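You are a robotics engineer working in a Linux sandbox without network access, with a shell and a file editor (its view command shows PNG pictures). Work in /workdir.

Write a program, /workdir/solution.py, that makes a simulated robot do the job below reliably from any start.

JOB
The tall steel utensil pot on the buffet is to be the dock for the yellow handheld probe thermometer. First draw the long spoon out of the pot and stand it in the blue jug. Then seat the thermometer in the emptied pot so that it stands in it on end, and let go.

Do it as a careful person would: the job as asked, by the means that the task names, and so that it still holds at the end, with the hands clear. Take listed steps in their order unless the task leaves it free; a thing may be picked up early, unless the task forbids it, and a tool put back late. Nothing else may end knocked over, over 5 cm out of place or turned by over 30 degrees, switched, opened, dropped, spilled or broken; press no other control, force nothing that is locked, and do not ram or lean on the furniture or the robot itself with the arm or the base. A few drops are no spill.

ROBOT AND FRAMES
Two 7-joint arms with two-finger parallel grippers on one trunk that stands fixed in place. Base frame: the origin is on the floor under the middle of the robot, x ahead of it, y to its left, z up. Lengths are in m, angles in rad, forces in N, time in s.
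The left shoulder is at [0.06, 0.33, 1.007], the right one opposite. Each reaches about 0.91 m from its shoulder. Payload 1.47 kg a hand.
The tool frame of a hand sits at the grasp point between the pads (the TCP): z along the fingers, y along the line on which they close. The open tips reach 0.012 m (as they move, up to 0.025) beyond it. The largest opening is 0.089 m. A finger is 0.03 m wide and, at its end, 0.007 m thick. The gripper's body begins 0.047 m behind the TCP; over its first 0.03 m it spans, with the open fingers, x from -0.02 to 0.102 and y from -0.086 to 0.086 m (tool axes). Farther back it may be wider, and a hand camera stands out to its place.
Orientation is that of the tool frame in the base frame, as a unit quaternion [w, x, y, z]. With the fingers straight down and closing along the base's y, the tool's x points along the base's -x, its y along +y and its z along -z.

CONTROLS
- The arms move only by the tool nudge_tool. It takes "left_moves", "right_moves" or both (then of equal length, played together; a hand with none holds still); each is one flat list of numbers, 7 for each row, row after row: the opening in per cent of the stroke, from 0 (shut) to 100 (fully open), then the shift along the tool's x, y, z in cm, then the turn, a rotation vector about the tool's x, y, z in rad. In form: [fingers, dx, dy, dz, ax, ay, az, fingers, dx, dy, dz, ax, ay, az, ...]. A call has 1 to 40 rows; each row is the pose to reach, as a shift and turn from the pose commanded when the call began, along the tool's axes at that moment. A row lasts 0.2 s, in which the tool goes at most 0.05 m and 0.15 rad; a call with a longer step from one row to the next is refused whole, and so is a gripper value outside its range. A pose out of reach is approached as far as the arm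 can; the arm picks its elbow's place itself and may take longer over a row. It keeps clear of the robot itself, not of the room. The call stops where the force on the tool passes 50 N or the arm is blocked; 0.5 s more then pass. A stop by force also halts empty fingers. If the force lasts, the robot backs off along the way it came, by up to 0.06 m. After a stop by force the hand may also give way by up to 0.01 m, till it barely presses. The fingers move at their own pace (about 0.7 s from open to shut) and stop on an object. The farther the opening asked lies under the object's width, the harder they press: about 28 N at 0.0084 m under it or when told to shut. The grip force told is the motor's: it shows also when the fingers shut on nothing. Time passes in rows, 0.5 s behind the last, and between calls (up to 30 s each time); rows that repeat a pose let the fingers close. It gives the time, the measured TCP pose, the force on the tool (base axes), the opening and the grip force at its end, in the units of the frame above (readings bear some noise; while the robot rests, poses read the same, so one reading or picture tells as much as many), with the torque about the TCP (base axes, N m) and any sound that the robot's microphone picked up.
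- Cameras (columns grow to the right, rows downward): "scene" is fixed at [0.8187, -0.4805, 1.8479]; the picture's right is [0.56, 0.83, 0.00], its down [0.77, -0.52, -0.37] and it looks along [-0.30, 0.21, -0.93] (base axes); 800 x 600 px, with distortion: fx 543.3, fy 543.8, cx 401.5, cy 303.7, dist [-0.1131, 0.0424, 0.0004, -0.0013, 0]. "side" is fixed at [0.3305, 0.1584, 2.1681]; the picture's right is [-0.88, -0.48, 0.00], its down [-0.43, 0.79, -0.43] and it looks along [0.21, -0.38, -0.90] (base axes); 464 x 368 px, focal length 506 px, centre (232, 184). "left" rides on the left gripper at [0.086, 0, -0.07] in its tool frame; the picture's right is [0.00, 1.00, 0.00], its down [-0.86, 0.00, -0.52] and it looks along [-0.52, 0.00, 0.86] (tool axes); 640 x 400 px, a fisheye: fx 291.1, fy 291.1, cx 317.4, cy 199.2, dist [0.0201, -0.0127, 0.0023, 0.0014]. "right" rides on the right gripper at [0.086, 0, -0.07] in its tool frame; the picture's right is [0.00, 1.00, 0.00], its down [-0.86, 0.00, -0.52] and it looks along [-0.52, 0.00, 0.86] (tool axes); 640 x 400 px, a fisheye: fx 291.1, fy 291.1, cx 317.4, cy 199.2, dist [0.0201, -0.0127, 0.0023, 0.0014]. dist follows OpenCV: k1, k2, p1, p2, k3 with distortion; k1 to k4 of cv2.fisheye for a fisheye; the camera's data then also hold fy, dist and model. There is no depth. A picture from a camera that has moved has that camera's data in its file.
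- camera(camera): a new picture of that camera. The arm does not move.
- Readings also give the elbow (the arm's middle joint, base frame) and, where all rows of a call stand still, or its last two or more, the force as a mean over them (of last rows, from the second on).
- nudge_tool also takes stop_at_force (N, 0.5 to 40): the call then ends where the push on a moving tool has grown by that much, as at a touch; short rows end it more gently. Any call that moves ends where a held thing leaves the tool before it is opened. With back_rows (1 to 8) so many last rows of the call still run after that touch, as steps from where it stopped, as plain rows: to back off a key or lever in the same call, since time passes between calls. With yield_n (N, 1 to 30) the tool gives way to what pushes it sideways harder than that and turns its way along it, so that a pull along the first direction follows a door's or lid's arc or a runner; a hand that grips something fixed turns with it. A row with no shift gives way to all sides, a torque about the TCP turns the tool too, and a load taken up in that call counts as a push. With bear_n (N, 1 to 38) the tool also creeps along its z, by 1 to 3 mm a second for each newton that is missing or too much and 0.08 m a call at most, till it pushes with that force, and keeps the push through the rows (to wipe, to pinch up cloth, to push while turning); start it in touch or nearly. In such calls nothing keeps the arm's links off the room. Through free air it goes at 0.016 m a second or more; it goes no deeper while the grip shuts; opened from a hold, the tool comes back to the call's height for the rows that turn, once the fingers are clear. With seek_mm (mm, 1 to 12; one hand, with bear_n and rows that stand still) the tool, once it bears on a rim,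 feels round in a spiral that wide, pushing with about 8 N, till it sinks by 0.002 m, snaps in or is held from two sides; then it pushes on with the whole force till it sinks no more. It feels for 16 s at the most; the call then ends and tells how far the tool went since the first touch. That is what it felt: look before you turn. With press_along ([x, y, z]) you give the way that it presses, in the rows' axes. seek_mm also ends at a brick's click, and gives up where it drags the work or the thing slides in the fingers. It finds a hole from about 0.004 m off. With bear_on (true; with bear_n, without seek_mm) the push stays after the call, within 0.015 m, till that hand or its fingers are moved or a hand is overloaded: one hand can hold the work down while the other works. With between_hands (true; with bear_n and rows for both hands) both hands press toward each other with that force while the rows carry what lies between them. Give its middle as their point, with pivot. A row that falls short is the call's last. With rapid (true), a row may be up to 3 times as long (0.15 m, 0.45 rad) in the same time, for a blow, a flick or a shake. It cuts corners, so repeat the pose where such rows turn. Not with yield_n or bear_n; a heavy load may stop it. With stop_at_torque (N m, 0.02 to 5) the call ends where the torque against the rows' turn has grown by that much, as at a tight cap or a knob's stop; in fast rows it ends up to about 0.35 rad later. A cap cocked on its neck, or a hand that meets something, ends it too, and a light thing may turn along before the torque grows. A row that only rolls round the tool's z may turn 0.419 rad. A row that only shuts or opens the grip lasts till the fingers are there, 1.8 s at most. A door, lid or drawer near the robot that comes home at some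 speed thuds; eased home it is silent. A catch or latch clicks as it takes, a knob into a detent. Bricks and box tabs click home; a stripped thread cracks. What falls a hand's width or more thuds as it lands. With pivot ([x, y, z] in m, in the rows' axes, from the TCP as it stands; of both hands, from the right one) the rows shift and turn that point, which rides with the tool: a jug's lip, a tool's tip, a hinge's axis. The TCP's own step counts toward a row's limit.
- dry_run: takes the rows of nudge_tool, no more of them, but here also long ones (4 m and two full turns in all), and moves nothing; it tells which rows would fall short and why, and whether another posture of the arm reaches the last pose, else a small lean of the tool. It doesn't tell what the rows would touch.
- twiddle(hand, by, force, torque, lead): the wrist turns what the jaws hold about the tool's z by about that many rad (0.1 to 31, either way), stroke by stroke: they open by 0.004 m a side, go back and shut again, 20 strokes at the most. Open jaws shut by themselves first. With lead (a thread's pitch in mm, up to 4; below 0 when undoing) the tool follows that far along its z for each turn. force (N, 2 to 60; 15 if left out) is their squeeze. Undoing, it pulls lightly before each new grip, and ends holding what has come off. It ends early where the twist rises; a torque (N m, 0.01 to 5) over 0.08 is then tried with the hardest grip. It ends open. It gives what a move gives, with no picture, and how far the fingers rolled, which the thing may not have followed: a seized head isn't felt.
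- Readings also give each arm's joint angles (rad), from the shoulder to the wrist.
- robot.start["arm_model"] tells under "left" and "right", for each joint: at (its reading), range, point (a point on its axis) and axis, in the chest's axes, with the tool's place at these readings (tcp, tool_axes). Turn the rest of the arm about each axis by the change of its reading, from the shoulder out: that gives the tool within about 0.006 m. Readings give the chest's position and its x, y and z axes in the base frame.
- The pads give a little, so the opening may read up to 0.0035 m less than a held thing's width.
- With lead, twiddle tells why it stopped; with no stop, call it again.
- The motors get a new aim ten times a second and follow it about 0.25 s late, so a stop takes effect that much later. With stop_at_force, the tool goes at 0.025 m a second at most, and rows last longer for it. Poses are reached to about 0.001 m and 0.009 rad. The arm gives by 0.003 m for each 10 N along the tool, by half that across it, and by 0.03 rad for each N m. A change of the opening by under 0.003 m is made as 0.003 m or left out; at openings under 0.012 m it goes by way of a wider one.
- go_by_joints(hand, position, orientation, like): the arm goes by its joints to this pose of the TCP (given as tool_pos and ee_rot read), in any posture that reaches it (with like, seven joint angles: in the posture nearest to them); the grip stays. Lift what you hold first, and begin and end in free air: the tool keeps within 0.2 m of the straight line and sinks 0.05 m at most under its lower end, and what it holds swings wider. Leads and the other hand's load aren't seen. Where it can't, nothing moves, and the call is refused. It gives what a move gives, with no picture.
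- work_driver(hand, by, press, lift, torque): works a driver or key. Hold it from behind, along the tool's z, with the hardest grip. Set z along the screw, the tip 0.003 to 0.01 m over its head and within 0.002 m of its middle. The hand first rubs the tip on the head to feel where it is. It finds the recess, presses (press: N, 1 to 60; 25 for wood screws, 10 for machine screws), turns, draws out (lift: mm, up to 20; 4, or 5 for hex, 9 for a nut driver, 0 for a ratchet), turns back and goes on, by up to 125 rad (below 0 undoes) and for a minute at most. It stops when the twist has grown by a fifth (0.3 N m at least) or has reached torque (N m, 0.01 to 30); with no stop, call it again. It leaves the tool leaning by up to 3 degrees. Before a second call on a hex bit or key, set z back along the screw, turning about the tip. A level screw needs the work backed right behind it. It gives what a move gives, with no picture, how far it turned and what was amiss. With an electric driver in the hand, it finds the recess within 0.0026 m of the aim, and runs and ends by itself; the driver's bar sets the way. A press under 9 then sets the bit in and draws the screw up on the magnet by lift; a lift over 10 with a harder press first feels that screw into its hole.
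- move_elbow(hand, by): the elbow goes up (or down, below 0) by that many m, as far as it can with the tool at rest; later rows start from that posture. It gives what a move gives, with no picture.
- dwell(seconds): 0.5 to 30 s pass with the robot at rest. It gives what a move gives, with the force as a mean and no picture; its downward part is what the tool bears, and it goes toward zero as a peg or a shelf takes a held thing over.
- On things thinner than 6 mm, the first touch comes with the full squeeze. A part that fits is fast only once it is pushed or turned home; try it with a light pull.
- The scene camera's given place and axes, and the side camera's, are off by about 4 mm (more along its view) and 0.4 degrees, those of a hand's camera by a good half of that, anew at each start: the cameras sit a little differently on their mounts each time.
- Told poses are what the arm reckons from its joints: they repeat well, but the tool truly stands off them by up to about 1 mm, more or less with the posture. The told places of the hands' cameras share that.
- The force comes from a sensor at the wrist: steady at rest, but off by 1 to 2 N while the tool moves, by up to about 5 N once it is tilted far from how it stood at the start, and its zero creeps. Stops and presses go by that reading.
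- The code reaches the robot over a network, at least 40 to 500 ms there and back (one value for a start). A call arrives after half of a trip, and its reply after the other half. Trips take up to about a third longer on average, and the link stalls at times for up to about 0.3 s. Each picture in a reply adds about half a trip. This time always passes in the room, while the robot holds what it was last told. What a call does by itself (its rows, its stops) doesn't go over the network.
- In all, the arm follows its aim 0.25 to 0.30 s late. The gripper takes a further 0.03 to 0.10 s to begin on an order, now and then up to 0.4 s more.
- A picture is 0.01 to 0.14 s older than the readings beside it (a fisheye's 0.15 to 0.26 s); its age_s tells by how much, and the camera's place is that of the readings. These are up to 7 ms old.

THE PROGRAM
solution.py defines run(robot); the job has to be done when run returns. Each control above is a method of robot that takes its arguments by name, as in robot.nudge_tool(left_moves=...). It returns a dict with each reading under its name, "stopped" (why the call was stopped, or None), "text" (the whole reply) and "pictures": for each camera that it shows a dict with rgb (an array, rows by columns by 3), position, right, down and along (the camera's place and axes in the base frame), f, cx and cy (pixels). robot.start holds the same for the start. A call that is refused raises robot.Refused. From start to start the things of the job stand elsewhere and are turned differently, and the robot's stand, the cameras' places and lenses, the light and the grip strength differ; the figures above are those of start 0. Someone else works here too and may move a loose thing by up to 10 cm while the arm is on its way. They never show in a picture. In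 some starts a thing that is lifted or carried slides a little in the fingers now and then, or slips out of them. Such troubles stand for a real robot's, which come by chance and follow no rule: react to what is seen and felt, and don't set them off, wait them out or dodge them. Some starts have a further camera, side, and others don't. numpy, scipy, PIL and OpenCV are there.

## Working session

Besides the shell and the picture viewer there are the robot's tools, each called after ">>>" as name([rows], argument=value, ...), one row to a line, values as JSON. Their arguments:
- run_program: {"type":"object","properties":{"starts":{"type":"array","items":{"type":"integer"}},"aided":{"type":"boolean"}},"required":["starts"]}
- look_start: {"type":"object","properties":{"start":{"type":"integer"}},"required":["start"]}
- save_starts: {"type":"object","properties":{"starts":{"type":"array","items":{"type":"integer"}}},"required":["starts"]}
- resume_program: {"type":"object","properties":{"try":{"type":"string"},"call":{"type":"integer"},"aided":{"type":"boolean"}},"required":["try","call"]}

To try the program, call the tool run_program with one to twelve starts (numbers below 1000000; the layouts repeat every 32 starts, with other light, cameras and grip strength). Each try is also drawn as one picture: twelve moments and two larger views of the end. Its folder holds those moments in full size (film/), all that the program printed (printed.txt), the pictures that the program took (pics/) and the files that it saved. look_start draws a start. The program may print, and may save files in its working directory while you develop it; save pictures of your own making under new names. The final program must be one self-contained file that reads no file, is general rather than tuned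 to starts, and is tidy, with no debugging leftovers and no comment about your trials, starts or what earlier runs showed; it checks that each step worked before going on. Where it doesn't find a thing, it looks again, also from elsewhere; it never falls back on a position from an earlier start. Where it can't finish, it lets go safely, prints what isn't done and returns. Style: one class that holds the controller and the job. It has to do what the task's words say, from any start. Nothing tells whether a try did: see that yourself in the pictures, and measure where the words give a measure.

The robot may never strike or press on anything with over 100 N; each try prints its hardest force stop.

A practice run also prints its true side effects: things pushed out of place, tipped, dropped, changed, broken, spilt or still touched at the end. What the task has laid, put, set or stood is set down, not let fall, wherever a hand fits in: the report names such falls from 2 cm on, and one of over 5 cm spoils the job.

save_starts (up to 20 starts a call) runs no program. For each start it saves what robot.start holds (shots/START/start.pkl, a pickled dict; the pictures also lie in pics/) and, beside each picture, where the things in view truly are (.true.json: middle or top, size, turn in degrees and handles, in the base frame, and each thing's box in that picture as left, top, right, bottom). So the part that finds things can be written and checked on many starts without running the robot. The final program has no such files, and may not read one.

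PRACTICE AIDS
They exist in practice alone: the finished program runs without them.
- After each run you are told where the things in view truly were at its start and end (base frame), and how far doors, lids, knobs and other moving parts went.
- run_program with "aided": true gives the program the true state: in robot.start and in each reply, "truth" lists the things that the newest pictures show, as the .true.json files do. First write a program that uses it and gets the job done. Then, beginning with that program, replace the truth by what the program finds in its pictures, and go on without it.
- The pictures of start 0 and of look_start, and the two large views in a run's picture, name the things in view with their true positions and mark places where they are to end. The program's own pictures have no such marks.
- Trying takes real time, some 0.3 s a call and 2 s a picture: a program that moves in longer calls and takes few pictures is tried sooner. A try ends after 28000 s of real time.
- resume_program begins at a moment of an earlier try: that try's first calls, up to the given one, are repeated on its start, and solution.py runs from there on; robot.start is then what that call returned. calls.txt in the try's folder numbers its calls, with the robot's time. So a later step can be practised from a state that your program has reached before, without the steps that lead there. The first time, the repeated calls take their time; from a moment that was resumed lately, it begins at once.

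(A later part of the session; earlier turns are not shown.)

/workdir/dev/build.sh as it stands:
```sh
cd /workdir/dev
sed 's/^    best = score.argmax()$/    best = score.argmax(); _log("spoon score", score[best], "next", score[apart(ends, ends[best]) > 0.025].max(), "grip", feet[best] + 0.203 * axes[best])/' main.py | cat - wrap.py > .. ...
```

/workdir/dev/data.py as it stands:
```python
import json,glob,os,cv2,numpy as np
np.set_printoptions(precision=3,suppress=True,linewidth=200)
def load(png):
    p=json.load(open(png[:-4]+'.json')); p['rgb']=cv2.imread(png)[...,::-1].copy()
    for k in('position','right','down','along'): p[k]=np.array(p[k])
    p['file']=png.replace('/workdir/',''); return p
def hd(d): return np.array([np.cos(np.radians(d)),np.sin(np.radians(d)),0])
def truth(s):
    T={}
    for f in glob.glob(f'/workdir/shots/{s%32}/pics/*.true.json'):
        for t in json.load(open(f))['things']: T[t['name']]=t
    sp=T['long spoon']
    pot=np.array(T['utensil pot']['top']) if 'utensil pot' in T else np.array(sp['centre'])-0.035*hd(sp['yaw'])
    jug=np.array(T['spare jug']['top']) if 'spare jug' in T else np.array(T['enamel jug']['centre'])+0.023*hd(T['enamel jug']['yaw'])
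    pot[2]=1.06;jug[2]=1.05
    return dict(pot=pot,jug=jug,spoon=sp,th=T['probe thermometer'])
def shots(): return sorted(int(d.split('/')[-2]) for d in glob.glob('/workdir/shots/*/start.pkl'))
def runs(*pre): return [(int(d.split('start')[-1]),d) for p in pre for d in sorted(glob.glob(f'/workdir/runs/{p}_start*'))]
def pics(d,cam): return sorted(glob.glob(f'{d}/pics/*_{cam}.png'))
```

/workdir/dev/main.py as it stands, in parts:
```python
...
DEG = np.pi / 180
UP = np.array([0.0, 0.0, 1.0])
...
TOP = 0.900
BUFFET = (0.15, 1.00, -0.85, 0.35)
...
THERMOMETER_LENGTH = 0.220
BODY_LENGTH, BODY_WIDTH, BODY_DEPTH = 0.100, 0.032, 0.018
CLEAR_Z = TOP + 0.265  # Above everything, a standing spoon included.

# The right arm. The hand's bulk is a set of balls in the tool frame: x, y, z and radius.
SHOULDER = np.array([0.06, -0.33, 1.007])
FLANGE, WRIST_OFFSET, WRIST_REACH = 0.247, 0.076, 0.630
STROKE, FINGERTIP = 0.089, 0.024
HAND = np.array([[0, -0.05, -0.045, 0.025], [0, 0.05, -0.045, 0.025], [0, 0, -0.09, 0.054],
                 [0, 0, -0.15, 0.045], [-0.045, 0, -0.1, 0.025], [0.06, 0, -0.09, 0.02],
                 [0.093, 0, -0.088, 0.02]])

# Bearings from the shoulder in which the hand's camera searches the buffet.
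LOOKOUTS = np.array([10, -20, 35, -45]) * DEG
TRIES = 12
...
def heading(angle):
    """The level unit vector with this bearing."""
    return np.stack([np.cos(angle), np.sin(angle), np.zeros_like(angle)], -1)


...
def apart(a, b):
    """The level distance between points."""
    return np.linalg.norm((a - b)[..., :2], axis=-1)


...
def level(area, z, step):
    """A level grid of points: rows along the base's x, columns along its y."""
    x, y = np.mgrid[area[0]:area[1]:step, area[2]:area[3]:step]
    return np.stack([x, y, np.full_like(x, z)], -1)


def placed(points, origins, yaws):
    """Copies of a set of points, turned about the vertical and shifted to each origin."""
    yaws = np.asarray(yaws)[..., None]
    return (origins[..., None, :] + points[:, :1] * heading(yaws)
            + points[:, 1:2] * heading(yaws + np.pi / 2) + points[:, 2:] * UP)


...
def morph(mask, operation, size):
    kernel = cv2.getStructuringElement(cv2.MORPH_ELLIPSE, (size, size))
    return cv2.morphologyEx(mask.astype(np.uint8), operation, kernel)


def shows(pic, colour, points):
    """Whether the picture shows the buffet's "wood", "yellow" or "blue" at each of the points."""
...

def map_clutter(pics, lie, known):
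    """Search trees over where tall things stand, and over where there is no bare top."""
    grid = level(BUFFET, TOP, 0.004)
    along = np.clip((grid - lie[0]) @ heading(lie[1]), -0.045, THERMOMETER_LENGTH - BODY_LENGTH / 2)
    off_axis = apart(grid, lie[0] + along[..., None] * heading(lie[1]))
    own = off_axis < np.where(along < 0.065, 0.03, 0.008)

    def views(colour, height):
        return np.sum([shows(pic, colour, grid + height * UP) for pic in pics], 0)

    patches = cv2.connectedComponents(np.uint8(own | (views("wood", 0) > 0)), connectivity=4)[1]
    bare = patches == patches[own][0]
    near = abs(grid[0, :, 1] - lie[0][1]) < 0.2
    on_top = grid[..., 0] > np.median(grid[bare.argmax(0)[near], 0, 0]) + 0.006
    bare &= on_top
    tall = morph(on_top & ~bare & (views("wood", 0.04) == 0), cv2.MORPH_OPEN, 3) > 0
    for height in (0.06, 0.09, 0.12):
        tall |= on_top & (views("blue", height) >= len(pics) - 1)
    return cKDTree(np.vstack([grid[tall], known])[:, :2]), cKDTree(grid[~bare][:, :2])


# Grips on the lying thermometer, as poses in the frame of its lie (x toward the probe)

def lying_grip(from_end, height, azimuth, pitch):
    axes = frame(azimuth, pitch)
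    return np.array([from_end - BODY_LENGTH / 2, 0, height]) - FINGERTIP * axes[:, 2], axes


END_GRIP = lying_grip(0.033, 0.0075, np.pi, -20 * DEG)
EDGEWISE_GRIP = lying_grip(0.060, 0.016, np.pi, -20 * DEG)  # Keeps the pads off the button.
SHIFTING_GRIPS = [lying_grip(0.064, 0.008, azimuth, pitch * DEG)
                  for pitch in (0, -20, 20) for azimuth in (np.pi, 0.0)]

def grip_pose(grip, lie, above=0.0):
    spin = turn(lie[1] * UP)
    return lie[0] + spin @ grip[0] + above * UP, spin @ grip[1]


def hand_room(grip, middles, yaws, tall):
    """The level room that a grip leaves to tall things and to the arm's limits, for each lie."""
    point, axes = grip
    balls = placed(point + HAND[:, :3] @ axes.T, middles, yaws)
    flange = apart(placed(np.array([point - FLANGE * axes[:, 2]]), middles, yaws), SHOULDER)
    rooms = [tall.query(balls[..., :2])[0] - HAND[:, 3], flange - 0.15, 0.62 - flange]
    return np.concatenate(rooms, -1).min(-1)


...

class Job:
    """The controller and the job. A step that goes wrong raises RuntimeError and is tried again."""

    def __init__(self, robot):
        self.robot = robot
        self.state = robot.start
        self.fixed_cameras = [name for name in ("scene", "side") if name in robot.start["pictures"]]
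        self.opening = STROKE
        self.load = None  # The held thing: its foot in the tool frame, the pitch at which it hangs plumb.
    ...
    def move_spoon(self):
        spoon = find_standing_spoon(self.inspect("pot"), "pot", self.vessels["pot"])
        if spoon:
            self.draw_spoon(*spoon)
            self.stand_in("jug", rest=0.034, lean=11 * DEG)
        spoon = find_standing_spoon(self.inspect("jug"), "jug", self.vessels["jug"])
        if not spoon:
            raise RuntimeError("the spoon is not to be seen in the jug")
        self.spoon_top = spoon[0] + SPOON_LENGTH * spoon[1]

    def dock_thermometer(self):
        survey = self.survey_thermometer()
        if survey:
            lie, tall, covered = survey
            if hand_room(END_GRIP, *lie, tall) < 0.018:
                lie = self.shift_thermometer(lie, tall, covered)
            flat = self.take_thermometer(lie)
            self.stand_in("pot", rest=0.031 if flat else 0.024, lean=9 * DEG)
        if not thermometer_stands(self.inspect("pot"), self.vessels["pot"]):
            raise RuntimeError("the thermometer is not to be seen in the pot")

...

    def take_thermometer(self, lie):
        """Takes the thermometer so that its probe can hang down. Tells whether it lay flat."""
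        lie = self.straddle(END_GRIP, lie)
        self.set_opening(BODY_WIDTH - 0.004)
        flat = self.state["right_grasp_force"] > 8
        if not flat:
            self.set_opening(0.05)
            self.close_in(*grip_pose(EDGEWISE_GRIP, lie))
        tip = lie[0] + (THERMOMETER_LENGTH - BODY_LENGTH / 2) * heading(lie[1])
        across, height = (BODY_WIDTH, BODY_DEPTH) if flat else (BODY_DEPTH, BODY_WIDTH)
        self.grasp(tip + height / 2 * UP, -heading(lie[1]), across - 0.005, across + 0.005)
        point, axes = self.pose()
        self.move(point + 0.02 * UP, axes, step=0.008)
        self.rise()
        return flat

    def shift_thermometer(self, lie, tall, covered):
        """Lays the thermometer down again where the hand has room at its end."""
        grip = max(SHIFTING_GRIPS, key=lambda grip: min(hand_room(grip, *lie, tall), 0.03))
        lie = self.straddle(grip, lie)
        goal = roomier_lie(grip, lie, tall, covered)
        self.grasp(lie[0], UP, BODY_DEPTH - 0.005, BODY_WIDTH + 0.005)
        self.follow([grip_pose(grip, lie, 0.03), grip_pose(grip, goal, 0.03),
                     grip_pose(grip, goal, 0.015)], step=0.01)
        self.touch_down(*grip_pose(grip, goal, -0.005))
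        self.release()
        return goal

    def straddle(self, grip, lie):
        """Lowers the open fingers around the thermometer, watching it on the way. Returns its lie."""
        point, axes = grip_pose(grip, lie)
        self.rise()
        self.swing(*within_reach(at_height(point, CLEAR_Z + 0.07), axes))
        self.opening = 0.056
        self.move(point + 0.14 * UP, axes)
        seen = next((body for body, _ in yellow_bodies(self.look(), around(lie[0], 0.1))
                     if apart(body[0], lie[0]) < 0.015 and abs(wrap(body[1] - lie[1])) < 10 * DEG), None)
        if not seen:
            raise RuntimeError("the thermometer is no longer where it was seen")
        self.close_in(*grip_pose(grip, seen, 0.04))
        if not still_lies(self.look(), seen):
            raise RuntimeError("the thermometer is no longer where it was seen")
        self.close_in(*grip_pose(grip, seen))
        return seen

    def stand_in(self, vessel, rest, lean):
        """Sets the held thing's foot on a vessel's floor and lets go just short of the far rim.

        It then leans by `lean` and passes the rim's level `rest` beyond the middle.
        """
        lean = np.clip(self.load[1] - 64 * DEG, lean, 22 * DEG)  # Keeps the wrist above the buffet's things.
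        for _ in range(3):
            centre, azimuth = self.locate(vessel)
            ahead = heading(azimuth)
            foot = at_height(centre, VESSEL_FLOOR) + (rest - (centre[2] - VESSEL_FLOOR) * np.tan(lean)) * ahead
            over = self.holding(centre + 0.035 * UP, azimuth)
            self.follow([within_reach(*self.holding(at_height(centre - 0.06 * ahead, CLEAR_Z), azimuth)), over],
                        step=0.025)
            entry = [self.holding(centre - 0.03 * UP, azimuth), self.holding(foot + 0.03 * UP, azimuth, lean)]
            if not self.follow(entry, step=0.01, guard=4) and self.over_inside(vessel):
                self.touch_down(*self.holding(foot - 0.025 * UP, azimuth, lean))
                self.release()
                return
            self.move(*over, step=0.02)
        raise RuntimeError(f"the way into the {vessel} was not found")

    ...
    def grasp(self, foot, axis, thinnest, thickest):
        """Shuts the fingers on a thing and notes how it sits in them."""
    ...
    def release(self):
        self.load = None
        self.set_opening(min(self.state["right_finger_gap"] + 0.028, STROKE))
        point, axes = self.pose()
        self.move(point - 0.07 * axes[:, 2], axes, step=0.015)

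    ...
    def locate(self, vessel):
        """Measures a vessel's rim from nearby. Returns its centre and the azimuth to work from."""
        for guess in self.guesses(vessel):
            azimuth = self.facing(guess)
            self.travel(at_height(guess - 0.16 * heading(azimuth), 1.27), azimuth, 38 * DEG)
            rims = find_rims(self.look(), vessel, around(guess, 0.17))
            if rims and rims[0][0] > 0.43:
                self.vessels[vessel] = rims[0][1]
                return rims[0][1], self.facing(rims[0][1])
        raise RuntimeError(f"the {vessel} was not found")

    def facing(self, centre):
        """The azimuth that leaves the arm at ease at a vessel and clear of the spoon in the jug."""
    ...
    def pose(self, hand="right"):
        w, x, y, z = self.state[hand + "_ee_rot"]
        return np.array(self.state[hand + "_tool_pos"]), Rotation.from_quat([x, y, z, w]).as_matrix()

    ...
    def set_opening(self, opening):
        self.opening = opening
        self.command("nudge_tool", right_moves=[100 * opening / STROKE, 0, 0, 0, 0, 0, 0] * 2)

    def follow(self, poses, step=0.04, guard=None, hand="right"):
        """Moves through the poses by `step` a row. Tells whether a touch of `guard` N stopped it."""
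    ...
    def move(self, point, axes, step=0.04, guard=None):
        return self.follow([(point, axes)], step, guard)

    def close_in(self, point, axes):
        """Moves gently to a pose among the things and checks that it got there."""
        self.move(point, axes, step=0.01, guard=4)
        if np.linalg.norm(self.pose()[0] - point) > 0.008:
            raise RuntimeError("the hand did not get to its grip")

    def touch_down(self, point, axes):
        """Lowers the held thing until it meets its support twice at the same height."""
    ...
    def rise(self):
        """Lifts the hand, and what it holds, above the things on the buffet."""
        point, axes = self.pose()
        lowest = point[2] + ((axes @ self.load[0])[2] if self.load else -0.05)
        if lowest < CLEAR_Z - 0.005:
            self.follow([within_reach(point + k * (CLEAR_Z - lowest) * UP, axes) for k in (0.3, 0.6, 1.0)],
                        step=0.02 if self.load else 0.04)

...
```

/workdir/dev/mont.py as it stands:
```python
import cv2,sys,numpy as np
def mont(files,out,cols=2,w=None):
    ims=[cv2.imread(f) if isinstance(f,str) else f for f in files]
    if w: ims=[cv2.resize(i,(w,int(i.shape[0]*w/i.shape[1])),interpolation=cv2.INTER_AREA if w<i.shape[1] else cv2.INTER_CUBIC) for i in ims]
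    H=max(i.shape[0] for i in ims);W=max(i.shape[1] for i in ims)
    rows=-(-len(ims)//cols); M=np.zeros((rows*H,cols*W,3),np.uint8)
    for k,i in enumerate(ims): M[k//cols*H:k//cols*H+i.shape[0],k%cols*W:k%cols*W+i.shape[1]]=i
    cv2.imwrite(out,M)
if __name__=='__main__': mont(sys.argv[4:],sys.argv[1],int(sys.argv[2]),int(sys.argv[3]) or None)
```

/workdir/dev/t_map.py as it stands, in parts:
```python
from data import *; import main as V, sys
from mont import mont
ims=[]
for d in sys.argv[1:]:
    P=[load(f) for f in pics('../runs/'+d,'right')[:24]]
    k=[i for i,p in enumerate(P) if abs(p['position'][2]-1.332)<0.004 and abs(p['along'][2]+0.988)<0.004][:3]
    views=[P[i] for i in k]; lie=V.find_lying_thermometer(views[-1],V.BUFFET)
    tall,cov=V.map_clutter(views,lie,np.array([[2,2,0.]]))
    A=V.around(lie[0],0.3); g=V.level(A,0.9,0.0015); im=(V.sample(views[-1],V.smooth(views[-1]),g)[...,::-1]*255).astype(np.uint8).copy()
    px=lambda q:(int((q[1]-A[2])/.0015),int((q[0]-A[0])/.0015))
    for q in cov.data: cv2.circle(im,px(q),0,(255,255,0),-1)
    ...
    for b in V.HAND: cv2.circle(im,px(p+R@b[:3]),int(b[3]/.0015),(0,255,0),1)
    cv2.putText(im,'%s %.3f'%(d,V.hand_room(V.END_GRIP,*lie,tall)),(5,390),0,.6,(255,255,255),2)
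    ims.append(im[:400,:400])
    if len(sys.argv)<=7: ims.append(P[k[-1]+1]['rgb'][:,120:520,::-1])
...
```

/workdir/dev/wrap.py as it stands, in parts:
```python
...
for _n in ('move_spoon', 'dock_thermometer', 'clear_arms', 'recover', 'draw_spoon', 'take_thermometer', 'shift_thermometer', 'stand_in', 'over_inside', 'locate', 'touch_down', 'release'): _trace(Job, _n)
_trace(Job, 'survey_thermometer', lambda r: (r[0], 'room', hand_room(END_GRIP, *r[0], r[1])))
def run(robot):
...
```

```bash
cd /workdir/dev && python3 - <<'E'
s=open('main.py').read()
def between(a,b,new):
    global s
    i=s.index(a); j=s.index(b,i); s=s[:i]+new+s[j:]
def rep(a,b):
    global s
    assert s.count(a)==1,(a,s.count(a)); s=s.replace(a,b)
between("def map_clutter","# Grips on the lying",'''def map_clutter(pics, lie, known):
    """What surrounds the thermometer: search trees of "tall" and of "all" things, and the "edge".

    A place is free if any picture shows bare wood through it. `known` are points of tall things.
    """
    grid = level(BUFFET, TOP, 0.004)
    along = np.clip((grid - lie[0]) @ heading(lie[1]), -0.045, TO_TIP)
    own = apart(grid, lie[0] + along[..., None] * heading(lie[1])) < np.where(along < 0.06, 0.022, 0.007)

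    def views(colour, height):
        return np.sum([shows(pic, colour, grid + height * UP) for pic in pics], 0)

    patches = cv2.connectedComponents(np.uint8(own | (views("wood", 0) > 0)), connectivity=4)[1]
    bare = patches == patches[own][0]
    edge = np.median(grid[bare.argmax(0), 0, 0][abs(grid[0, :, 1] - lie[0][1]) < 0.2])
    on_top = grid[..., 0] > edge + 0.01
    tall = morph(on_top & ~bare & (views("wood", 0.04) == 0), cv2.MORPH_OPEN, 3) > 0
    for height in (0.06, 0.09, 0.12):  # The jug's handle overhangs bare wood.
        tall |= on_top & (views("blue", height) >= len(pics) - 1)
    return {"tall": cKDTree(np.vstack([grid[tall], known])[:, :2]),
            "all": cKDTree(grid[on_top & ~bare][:, :2]), "edge": edge}


''')
rep("BODY_LENGTH, BODY_WIDTH, BODY_DEPTH = 0.100, 0.032, 0.018\n","BODY_LENGTH, BODY_WIDTH, BODY_DEPTH = 0.100, 0.032, 0.018\nTO_TIP = THERMOMETER_LENGTH - BODY_LENGTH / 2  # From the middle of the body.\n")
rep("(THERMOMETER_LENGTH - BODY_LENGTH / 2) * heading","TO_TIP * heading")
between("SHIFTING_GRIPS =","def grip_pose",'''SHIFTING_GRIPS = [lying_grip(from_end, 0.008, azimuth, pitch * DEG)
                  for from_end in (0.062, 0.085) for pitch in (0, -20, 20) for azimuth in (np.pi, 0.0)]


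''')
between("def hand_room","class Job",'''def cramp(grip, middles, yaws, clutter):
    """How much room a grip lacks among the things and within the arm's reach, for each lie."""
    point, axes = grip
    balls = placed(point + HAND[:, :3] @ axes.T, middles, yaws)[..., :2]
    tips = placed(point + OPEN_TIPS @ axes.T, middles, yaws)[..., :2]
    flange = apart(placed(np.array([point - FLANGE * axes[:, 2]]), middles, yaws), SHOULDER)
    lacks = [HAND[:, 3] + 0.018 - clutter["tall"].query(balls)[0], 0.01 - clutter["all"].query(tips)[0],
             abs(flange - np.clip(flange, 0.175, 0.6))]
    return np.concatenate(lacks, -1).max(-1)


def roomier_lie(grip, lie, clutter):
    """The nearest lie this grip can bring the thermometer to that is clear of the edge and all things."""
    dx, dy, turns = np.mgrid[-0.14:0.141:0.02, -0.14:0.141:0.02, -1.5:1.51:0.25].reshape(3, -1)
    shifts = np.column_stack([dx, dy, 0 * dx])
    middles = np.linspace(lie[0] + shifts / 5, lie[0] + shifts, 5)
    yaws = np.linspace(lie[1] + turns / 5, lie[1] + turns, 5)
    spine = np.linspace([-0.045, 0, 0], [TO_TIP, 0, 0], 11)
    body = spine[:, 0] < BODY_LENGTH / 2
    swept = placed(spine, middles, yaws)[..., :2]
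    lacks = [cramp(END_GRIP, middles[-1], yaws[-1], clutter),
             cramp(grip, middles, yaws, clutter).max(0),
             (np.where(body, 0.035, 0.02) - clutter["tall"].query(swept)[0]).max((0, 2)),
             (np.where(body, 0.04, 0.012) - clutter["all"].query(swept[-1])[0]).max(1) / 2,
             (clutter["edge"] + 0.06 - swept[-1][:, body, 0].min(1)) / 4]
    best = np.argmin(20 * np.maximum(lacks, 0).sum(0) + np.hypot(dx, dy) + 0.06 * abs(turns))
    return middles[-1, best], yaws[-1, best]


''')
rep("                 [0.093, 0, -0.088, 0.02]])\n","                 [0.093, 0, -0.088, 0.02]])\nSTRADDLE = 0.056  # The opening with which the fingers go down around the thermometer.\nOPEN_TIPS = np.array([[x, side * STRADDLE / 2, FINGERTIP] for x in (-0.012, 0, 0.012) for side in (-1, 1)])\n")
rep("self.opening = 0.056","self.opening = STRADDLE")
between("            lie, tall, covered = survey","        if not thermometer_stands",'''            lie, clutter = survey
            if cramp(END_GRIP, *lie, clutter) > 0:
                lie = self.shift_thermometer(lie, clutter)
            flat = self.take_thermometer(lie, clutter)
            self.stand_in("pot", rest=0.040 if flat else 0.035)
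''')
rep('rest=0.034, lean=11 * DEG)','rest=0.039)')
rep("def take_thermometer(self, lie):","def take_thermometer(self, lie, clutter):")
between("        if not flat:\n","        tip = lie[0]",'''        grip = END_GRIP if flat else EDGEWISE_GRIP
        if not flat:
            self.set_opening(0.05)
            self.close_in(*grip_pose(grip, lie))
''')
rep('''        point, axes = self.pose()
        self.move(point + 0.02 * UP, axes, step=0.008)
        self.rise()
''','''        self.bring_clear(grip, lie, clutter)
        self.rise()
''')
between("    def shift_thermometer","    def straddle",'''    def shift_thermometer(self, lie, clutter):
        """Lays the thermometer down again where the hand has room at its end. Returns its new lie."""
        grip = min(SHIFTING_GRIPS, key=lambda grip: cramp(grip, *lie, clutter))
        lie = self.straddle(grip, lie)
        self.grasp(lie[0], UP, BODY_DEPTH - 0.005, BODY_WIDTH + 0.005)
        lie = self.bring_clear(grip, lie, clutter)
        self.touch_down(*grip_pose(grip, lie, -0.008))
        self.release()
        return lie

    def bring_clear(self, grip, lie, clutter):
        """Lifts the gripped thermometer a little and brings it over open wood. Returns the lie below it."""
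        goal = roomier_lie(grip, lie, clutter)
        self.follow([grip_pose(grip, lie, 0.025), grip_pose(grip, goal, 0.025)], step=0.012)
        return goal

''')
between("    def stand_in(","        for _ in range(3):",'''    def stand_in(self, vessel, rest):
        """Stands the held thing in a vessel, passing the rim's level `rest` beyond the middle.

        It is let go when it already leans on the far rim, as a fall onto the rim makes its foot skid.
        """
        lean = np.clip(self.load[1] - 64 * DEG, 9 * DEG, 22 * DEG)  # More lean keeps the wrist higher.
''')
rep('''                self.vessels[vessel] = rims[0][1]
                return rims[0][1], self.facing(rims[0][1])
''','''                if vessel not in self.vessels or apart(self.vessels[vessel], rims[0][1]) > 0.007:
                    self.vessels[vessel] = rims[0][1]  # Otherwise the finer measure from above holds.
                return self.vessels[vessel], self.facing(self.vessels[vessel])
''')
open('main.py','w').write(s)
w=open('wrap.py').read().replace("hand_room(END_GRIP, *r[0], r[1])","cramp(END_GRIP, *r[0], r[1]), r[1]['edge']")
open('wrap.py','w').write(w)
t=open('t_map.py').read().replace("tall,cov=V.map_clutter(views,lie,np.array([[2,2,0.]]))","C=V.map_clutter(views,lie,np.array([[2,2,0.]])); tall,cov=C['tall'],C['all']").replace("V.hand_room(V.END_GRIP,*lie,tall)","V.cramp(V.END_GRIP,*lie,C)")
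t=t.replace("    ims.append(im[:400,:400])","""    g=V.END_GRIP if V.cramp(V.END_GRIP,*lie,C)<=0 else min(V.SHIFTING_GRIPS,key=lambda g:V.cramp(g,*lie,C)); l2=V.roomier_lie(g,lie,C); d2=V.heading(l2[1])
    cv2.line(im,px(l2[0]-.05*d2),px(l2[0]+.17*d2),(255,255,255),1); cv2.line(im,px(l2[0]-.05*d2),px(l2[0]+.05*d2),(255,255,255),4)
    if g is not V.END_GRIP:
        p,R=V.grip_pose(g,lie)
        for b in V.HAND: cv2.circle(im,px(p+R@b[:3]),int(b[3]/.0015),(255,0,255),1)
    ims.append(im[:400,:400])""")
open('t_map.py','w').write(t)
E
python3 t_map.py 007_start{1,6,7,8,10,13,16,17}; sh build.sh
```

```text
(no output)
```

View /workdir/dev/a.png

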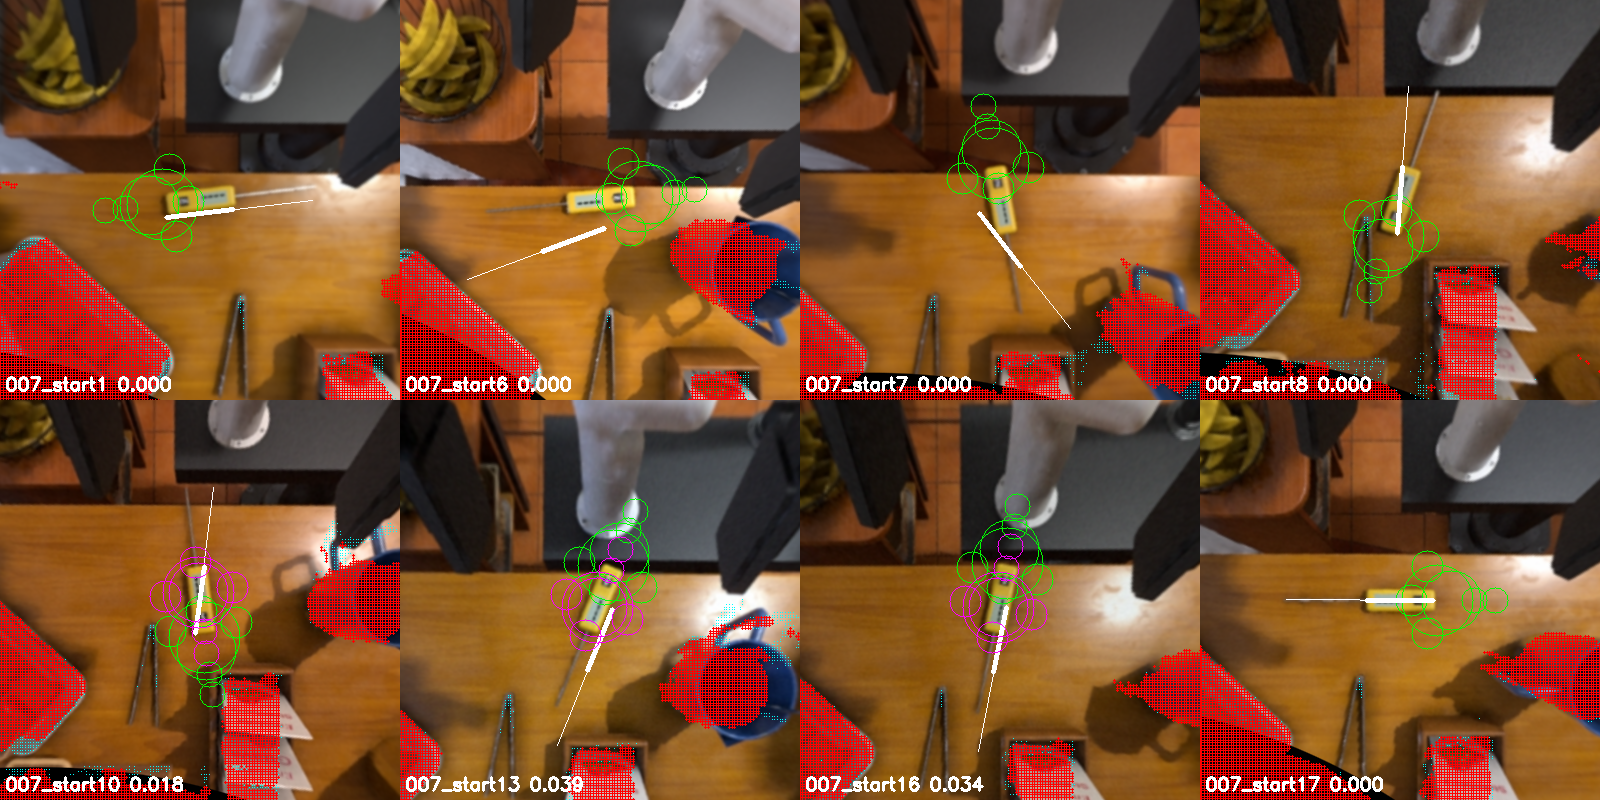

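```bash
cd /workdir && cat dev/main.py | sed -n 1,400p
```

```text
"""Stand the long spoon in the blue jug, then dock the probe thermometer in the utensil pot.

The right arm does the work and the left one is moved aside. Lengths are in m and angles in rad,
in the base frame. A pose is a pair of the TCP and the tool's axes (the columns of a matrix).
"""
import cv2
import numpy as np
from scipy.spatial import cKDTree
from scipy.spatial.transform import Rotation

DEG = np.pi / 180
UP = np.array([0.0, 0.0, 1.0])

# The buffet and the sizes of the things on it.
TOP = 0.900
BUFFET = (0.15, 1.00, -0.85, 0.35)
VESSEL_FLOOR = TOP + 0.004
RIM_Z = {"pot": TOP + 0.160, "jug": TOP + 0.150}
RIM_RADIUS = {"pot": 0.0500, "jug": 0.0475}
SPOON_LENGTH = 0.235
THERMOMETER_LENGTH = 0.220
BODY_LENGTH, BODY_WIDTH, BODY_DEPTH = 0.100, 0.032, 0.018
TO_TIP = THERMOMETER_LENGTH - BODY_LENGTH / 2  # From the middle of the body.
CLEAR_Z = TOP + 0.265  # Above everything, a standing spoon included.

# The right arm. The hand's bulk is a set of balls in the tool frame: x, y, z and radius.
SHOULDER = np.array([0.06, -0.33, 1.007])
FLANGE, WRIST_OFFSET, WRIST_REACH = 0.247, 0.076, 0.630
STROKE, FINGERTIP = 0.089, 0.024
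HAND = np.array([[0, -0.05, -0.045, 0.025], [0, 0.05, -0.045, 0.025], [0, 0, -0.09, 0.054],
                 [0, 0, -0.15, 0.045], [-0.045, 0, -0.1, 0.025], [0.06, 0, -0.09, 0.02],
                 [0.093, 0, -0.088, 0.02]])
STRADDLE = 0.056  # The opening with which the fingers go down around the thermometer.
OPEN_TIPS = np.array([[x, side * STRADDLE / 2, FINGERTIP] for x in (-0.012, 0, 0.012) for side in (-1, 1)])

# Bearings from the shoulder in which the hand's camera searches the buffet.
LOOKOUTS = np.array([10, -20, 35, -45]) * DEG
TRIES = 12


# Geometry

def unit(vector):
    return vector / np.linalg.norm(vector, axis=-1, keepdims=True)


def wrap(angle):
    return (angle + np.pi) % (2 * np.pi) - np.pi


def heading(angle):
    """The level unit vector with this bearing."""
    return np.stack([np.cos(angle), np.sin(angle), np.zeros_like(angle)], -1)


def bearing(vector):
    return np.arctan2(vector[1], vector[0])


def apart(a, b):
    """The level distance between points."""
    return np.linalg.norm((a - b)[..., :2], axis=-1)


def at_height(point, z):
    return np.array([point[0], point[1], z])


def turn(rotation_vector):
    return Rotation.from_rotvec(rotation_vector).as_matrix()


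def frame(azimuth, pitch):
    """Tool axes that close level, the fingers raised from straight down toward the azimuth."""
    x = heading(azimuth) * np.cos(pitch) + UP * np.sin(pitch)
    z = heading(azimuth) * np.sin(pitch) - UP * np.cos(pitch)
    return np.column_stack([x, np.cross(z, x), z])


def overreach(point, axes):
    """How far a pose puts the wrist beyond the arm's reach."""
    fingers = axes[:, 2]
    flange = point - FLANGE * fingers - SHOULDER
    wrist = flange - WRIST_OFFSET * unit(flange - (flange @ fingers) * fingers)
    return max(0.0, np.linalg.norm(wrist) - WRIST_REACH)


def within_reach(point, axes):
    """The pose, drawn level toward the shoulder as far as the arm needs."""
    while overreach(point, axes) and apart(point, SHOULDER) > 0.25:
        point = point - 0.005 * heading(bearing(point - SHOULDER))
    return point, axes


def around(point, half):
    return point[0] - half, point[0] + half, point[1] - half, point[1] + half


def level(area, z, step):
    """A level grid of points: rows along the base's x, columns along its y."""
    x, y = np.mgrid[area[0]:area[1]:step, area[2]:area[3]:step]
    return np.stack([x, y, np.full_like(x, z)], -1)


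def placed(points, origins, yaws):
    """Copies of a set of points, turned about the vertical and shifted to each origin."""
    yaws = np.asarray(yaws)[..., None]
    return (origins[..., None, :] + points[:, :1] * heading(yaws)
            + points[:, 1:2] * heading(yaws + np.pi / 2) + points[:, 2:] * UP)


# Pictures

def project(pic, points):
    """Pixels of points; what the lens cannot see lands far outside the picture."""
    axes = np.array([pic["right"], pic["down"], pic["along"]], float)
    x, y, z = np.moveaxis((points - pic["position"]) @ axes.T, -1, 0)
    k = pic.get("dist", np.zeros(5))
    r = np.hypot(x, y) + 1e-12
    angle = np.arctan2(r, z)
    if pic.get("model") == "fisheye":
        gain = angle * np.polyval([k[3], k[2], k[1], k[0], 1], angle ** 2) / r
        u, v = x * gain, y * gain
    else:
        x, y = x / np.maximum(z, 1e-3), y / np.maximum(z, 1e-3)
        s = x * x + y * y
        gain = np.polyval([k[4], k[1], k[0], 1], s)
        u = x * gain + 2 * k[2] * x * y + k[3] * (s + 2 * x * x)
        v = y * gain + 2 * k[3] * x * y + k[2] * (s + 2 * y * y)
    pixels = np.stack([u * pic["f"] + pic["cx"], v * pic.get("fy", pic["f"]) + pic["cy"]], -1)
    return np.where(angle[..., None] < 60 * DEG, pixels, -1000.0)


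def sample(pic, image, points):
    """Values of an image made from this picture, at a two-dimensional array of points."""
    pixels = project(pic, points).astype(np.float32)
    return cv2.remap(np.asarray(image, np.float32), pixels, None, cv2.INTER_LINEAR)


def smooth(pic):
    return cv2.GaussianBlur(np.asarray(pic["rgb"], np.float32) / 255, (0, 0), 0.75)


def morph(mask, operation, size):
    kernel = cv2.getStructuringElement(cv2.MORPH_ELLIPSE, (size, size))
    return cv2.morphologyEx(mask.astype(np.uint8), operation, kernel)


def shows(pic, colour, points):
    """Whether the picture shows the buffet's "wood", "yellow" or "blue" at each of the points."""
    h, s, v = cv2.split(cv2.cvtColor(smooth(pic), cv2.COLOR_RGB2HSV))
    if colour == "blue":
        return sample(pic, (h > 195) & (h < 250) & (s > 0.3) & (v > 0.05), points) > 0.5
    warm = (h > 26) & (h < 40) & (s > 0.6) & (v > 0.3)
    h = h - (np.median(h[warm]) if warm.any() else 32)  # The wood's hue gives the colour cast.
    low, high = (-5.5, 8) if colour == "wood" else (8, 35)
    return sample(pic, (h > low) & (h < high) & (s > 0.42) & (v > 0.1), points) > 0.5


def rod_evidence(pic, starts, ends):
    """How much each segment stands out from what lies on both its sides, from 0 to 1."""
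    tone = np.sqrt(smooth(pic))
    tone += 0.5 * (tone - tone.mean(-1, keepdims=True))
    points = np.linspace(starts, ends, 40, axis=1)
    sight = points - pic["position"]
    pixel = np.linalg.norm(sight, axis=-1, keepdims=True) / pic["f"]
    across = unit(np.cross((ends - starts)[:, None], sight)) * (0.002 + 2 * pixel)
    left, middle, right = (sample(pic, tone, points + k * across) for k in (-1, 0, 1))
    ridge = np.linalg.norm(2 * middle - left - right, axis=-1) - np.linalg.norm(left - right, axis=-1)
    ridge = np.maximum(ridge, 0)
    return (ridge / (ridge + 0.14)).mean(1)


# Finding the things

def find_rims(pic, vessel, area):
    """Likely centres of a vessel's rim as (score from 0 to 1, point), the best first."""
    step, radius = 0.002, RIM_RADIUS[vessel]
    grid = level(area, RIM_Z[vessel], step)
    plan = sample(pic, smooth(pic), grid)
    seen = morph(sample(pic, np.ones(pic["rgb"].shape[:2]), grid) > 0.99, cv2.MORPH_ERODE, 5)
    gx, gy = (cv2.Sobel(np.sqrt(plan), -1, k, 1 - k) / 8 for k in (0, 1))
    xx, yy, xy = (gx * gx).sum(-1), (gy * gy).sum(-1), (gx * gy).sum(-1)
    edges = seen * (xx - yy + 2j * xy) / (xx + yy + 0.015 ** 2)  # Their phase is twice their direction.
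    dx, dy = np.mgrid[-30:31, -30:31] * step
    r, radial = np.hypot(dx, dy), np.exp(2j * np.arctan2(dy, dx))
    ring = np.exp(-0.5 * ((r - radius) / step) ** 2)
    ring, disc = ring / ring.sum(), (r < radius - 0.004) / np.sum(r < radius - 0.004)

    def mean(field, kernel):
        return cv2.filter2D(np.float32(field), -1, np.float32(kernel), borderType=cv2.BORDER_CONSTANT)

    score = sum(mean(part(edges ** n), part(ring * radial ** n)) / 2
                for n in (1, 2) for part in (np.real, np.imag))
    blue = shows(pic, "blue", grid)
    if vessel == "jug":
        score *= np.clip(mean(blue, disc) / 0.35, 0, 1)
    else:
        steel = (plan.max(-1) < 0.42) & ~blue & ~shows(pic, "wood", grid)
        docked = morph(shows(pic, "yellow", grid), cv2.MORPH_CLOSE, 15)
        score *= np.clip((mean(steel, disc) + np.minimum(mean(docked, disc), 0.3) - 0.55) / 0.25, 0, 1)
    found = []
    for i, j in np.argwhere((score == cv2.dilate(score, np.ones((31, 31)))) & (score > 0.2)):
        peak = np.s_[max(i - 2, 0):i + 3, max(j - 2, 0):j + 3]
        share = np.maximum(score[peak] - 0.85 * score[i, j], 0)
        found.append((score[i, j], np.tensordot(share / share.sum(), grid[peak], 2)))
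    return sorted(found, key=lambda rim: -rim[0])


def stances(vessel, centre):
    """The ways in which a long thing may lean in a vessel: its feet and its axes."""
    feet = level(around(np.zeros(2), 0.0401), 0, 0.008).reshape(-1, 3)
    feet = feet[(np.linalg.norm(feet, axis=1) < 0.041) & (abs(feet[:, 1]) < 0.025)]
    angles = np.arange(0, 360, 2) * DEG
    rests = placed(np.array([[RIM_RADIUS[vessel] - 0.0075, 0, 0]]), centre, angles)
    feet = placed(feet, at_height(centre, VESSEL_FLOOR), angles)
    return feet.reshape(-1, 3), unit(rests - feet).reshape(-1, 3)


def find_standing_spoon(pics, vessel, centre):
    """The foot and axis of the spoon in a vessel, or None."""
    feet, axes = stances(vessel, centre)
    starts, ends = feet + 0.06 * axes, feet + (SPOON_LENGTH - 0.003) * axes
    score = np.mean([rod_evidence(pic, starts, ends) for pic in pics], 0)
    best = score.argmax()
    return (feet[best], axes[best]) if score[best] > 0.3 else None


def thermometer_stands(pics, centre):
    """Whether all pictures show the thermometer's yellow end at one place above the pot's rim."""
    feet, axes = stances("pot", centre)
    end = np.linspace(feet + (THERMOMETER_LENGTH - 0.01) * axes, feet + THERMOMETER_LENGTH * axes, 4)
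    return np.all([shows(pic, "yellow", end) for pic in pics], (0, 1)).any()


def yellow_bodies(pic, area):
    """Yields each yellow patch of the thermometer body's size as two opposite lies, with its fullness.

    A lie is the point of the buffet under the body's middle, and the bearing of the probe.
    """
    step = 0.001
    grid = level(area, TOP + 0.011, step)
    yellow = morph(morph(shows(pic, "yellow", grid), cv2.MORPH_OPEN, 3), cv2.MORPH_CLOSE, 13)
    for contour in cv2.findContours(yellow, cv2.RETR_EXTERNAL, cv2.CHAIN_APPROX_SIMPLE)[0]:
        (x, y), (length, width), yaw = cv2.minAreaRect(np.float32(contour[:, 0, ::-1] * step))
        if length < width:
            length, width, yaw = width, length, yaw + 90
        if abs(length - BODY_LENGTH) < 0.02 and 0.013 < width < 0.052:
            fullness = cv2.contourArea(contour) * step ** 2 / (length * width)
            for way in (yaw * DEG, yaw * DEG + np.pi):
                yield (np.array([area[0] + x, area[2] + y, TOP]), way), fullness


def find_lying_thermometer(pic, area):
    """The lie of the yellow body that has a probe, or None."""
    best, lie = 0.18, None
    for (middle, way), fullness in yellow_bodies(pic, area):
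        fan = heading(way + np.linspace(-5, 5, 31) * DEG)
        roots = placed(np.array([[0, aside, 0.01] for aside in (-0.004, 0, 0.004)]), middle, way)
        score = fullness ** 2 * max(rod_evidence(pic, root + 0.06 * fan, root + 0.16 * fan).max()
                                    for root in roots)
        if score > best:
            best, lie = score, (middle, way)
    return lie


def still_lies(pic, lie):
    """Whether the yellow of the thermometer's body fills its expected outline and keeps to it."""
    local = level(around(np.zeros(2), 0.08), 0.014, 0.002).reshape(-1, 3)
    yellow = shows(pic, "yellow", placed(local, *lie)[None])[0]
    outside = np.maximum(abs(local[:, 0]) - BODY_LENGTH / 2, abs(local[:, 1]) - BODY_WIDTH / 2)
    inside = yellow[outside < 0]
    return inside.mean() > 0.15 and yellow[(outside > 0.008) & (outside < 0.025)].sum() < 0.2 * inside.sum()


def map_clutter(pics, lie, known):
    """What surrounds the thermometer: search trees of "tall" and of "all" things, and the "edge".

    A place is free if any picture shows bare wood through it. `known` are points of tall things.
    """
    grid = level(BUFFET, TOP, 0.004)
    along = np.clip((grid - lie[0]) @ heading(lie[1]), -0.045, TO_TIP)
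    own = apart(grid, lie[0] + along[..., None] * heading(lie[1])) < np.where(along < 0.06, 0.022, 0.007)

    def views(colour, height):
        return np.sum([shows(pic, colour, grid + height * UP) for pic in pics], 0)

    patches = cv2.connectedComponents(np.uint8(own | (views("wood", 0) > 0)), connectivity=4)[1]
    bare = patches == patches[own][0]
    edge = np.median(grid[bare.argmax(0), 0, 0][abs(grid[0, :, 1] - lie[0][1]) < 0.2])
    on_top = grid[..., 0] > edge + 0.01
    tall = morph(on_top & ~bare & (views("wood", 0.04) == 0), cv2.MORPH_OPEN, 3) > 0
    for height in (0.06, 0.09, 0.12):  # The jug's handle overhangs bare wood.
        tall |= on_top & (views("blue", height) >= len(pics) - 1)
    return {"tall": cKDTree(np.vstack([grid[tall], known])[:, :2]),
            "all": cKDTree(grid[on_top & ~bare][:, :2]), "edge": edge}


# Grips on the lying thermometer, as poses in the frame of its lie (x toward the probe)

def lying_grip(from_end, height, azimuth, pitch):
    axes = frame(azimuth, pitch)
    return np.array([from_end - BODY_LENGTH / 2, 0, height]) - FINGERTIP * axes[:, 2], axes


END_GRIP = lying_grip(0.033, 0.0075, np.pi, -20 * DEG)
EDGEWISE_GRIP = lying_grip(0.060, 0.016, np.pi, -20 * DEG)  # Keeps the pads off the button.
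SHIFTING_GRIPS = [lying_grip(from_end, 0.008, azimuth, pitch * DEG)
                  for from_end in (0.062, 0.085) for pitch in (0, -20, 20) for azimuth in (np.pi, 0.0)]


def grip_pose(grip, lie, above=0.0):
    spin = turn(lie[1] * UP)
    return lie[0] + spin @ grip[0] + above * UP, spin @ grip[1]


def cramp(grip, middles, yaws, clutter):
    """How much room a grip lacks among the things and within the arm's reach, for each lie."""
    point, axes = grip
    balls = placed(point + HAND[:, :3] @ axes.T, middles, yaws)[..., :2]
    tips = placed(point + OPEN_TIPS @ axes.T, middles, yaws)[..., :2]
    flange = apart(placed(np.array([point - FLANGE * axes[:, 2]]), middles, yaws), SHOULDER)
    lacks = [HAND[:, 3] + 0.018 - clutter["tall"].query(balls)[0], 0.01 - clutter["all"].query(tips)[0],
             abs(flange - np.clip(flange, 0.175, 0.6))]
    return np.concatenate(lacks, -1).max(-1)


def roomier_lie(grip, lie, clutter):
    """The nearest lie this grip can bring the thermometer to that is clear of the edge and all things."""
    dx, dy, turns = np.mgrid[-0.14:0.141:0.02, -0.14:0.141:0.02, -1.5:1.51:0.25].reshape(3, -1)
    shifts = np.column_stack([dx, dy, 0 * dx])
    middles = np.linspace(lie[0] + shifts / 5, lie[0] + shifts, 5)
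    yaws = np.linspace(lie[1] + turns / 5, lie[1] + turns, 5)
    spine = np.linspace([-0.045, 0, 0], [TO_TIP, 0, 0], 11)
    body = spine[:, 0] < BODY_LENGTH / 2
    swept = placed(spine, middles, yaws)[..., :2]
    lacks = [cramp(END_GRIP, middles[-1], yaws[-1], clutter),
             cramp(grip, middles, yaws, clutter).max(0),
             (np.where(body, 0.035, 0.02) - clutter["tall"].query(swept)[0]).max((0, 2)),
             (np.where(body, 0.04, 0.012) - clutter["all"].query(swept[-1])[0]).max(1) / 2,
             (clutter["edge"] + 0.06 - swept[-1][:, body, 0].min(1)) / 4]
    best = np.argmin(20 * np.maximum(lacks, 0).sum(0) + np.hypot(dx, dy) + 0.06 * abs(turns))
    return middles[-1, best], yaws[-1, best]


class Job:
    """The controller and the job. A step that goes wrong raises RuntimeError and is tried again."""

    def __init__(self, robot):
        self.robot = robot
        self.state = robot.start
        self.fixed_cameras = [name for name in ("scene", "side") if name in robot.start["pictures"]]
        self.opening = STROKE
        self.load = None  # The held thing: its foot in the tool frame, the pitch at which it hangs plumb.
        self.source = None  # The pose in which the held thing was taken.
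        self.vessels = {}
        self.spoon_top = None

    # The job

    def run(self):
        steps = [(self.clear_arms, "moving the arms into place"),
                 (self.move_spoon, "standing the spoon in the jug"),
                 (self.dock_thermometer, "seating the thermometer in the pot")]
        for number, (step, _) in enumerate(steps):
            trouble = self.persist(step)
            if trouble:
                print(f"Not done: {', '.join(what for _, what in steps[number:])} ({trouble}).")
                break
        self.persist(lambda: self.go_to_lookout(LOOKOUTS[0]))

    def persist(self, step):
        """Tries a step until it works. Returns what went wrong last if it never did."""
        for _ in range(TRIES):
            try:
                step()
                return None
            except (RuntimeError, self.robot.Refused) as error:
                trouble = str(error)
            try:
                self.recover()
            except (RuntimeError, self.robot.Refused) as error:
                trouble = str(error)
        return trouble

    def recover(self):
        """Sets a held thing back where it was taken and brings the hand up into free air."""
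        if self.load:
            point, axes = self.source
            self.rise()
            self.carry(point, bearing(axes[:, 1]) + np.pi / 2, np.arcsin(axes[2, 0]))
            self.move(*within_reach(point + 0.18 * UP, axes))
            self.touch_down(point - 0.02 * UP, axes)
            self.release()
        self.set_opening(max(self.opening, 0.04))
        self.rise()

    def clear_arms(self):
        point, axes = self.pose("left")
        self.follow([(np.array([0.30, max(point[1], 0.22), 1.30]), axes)], hand="left")
```

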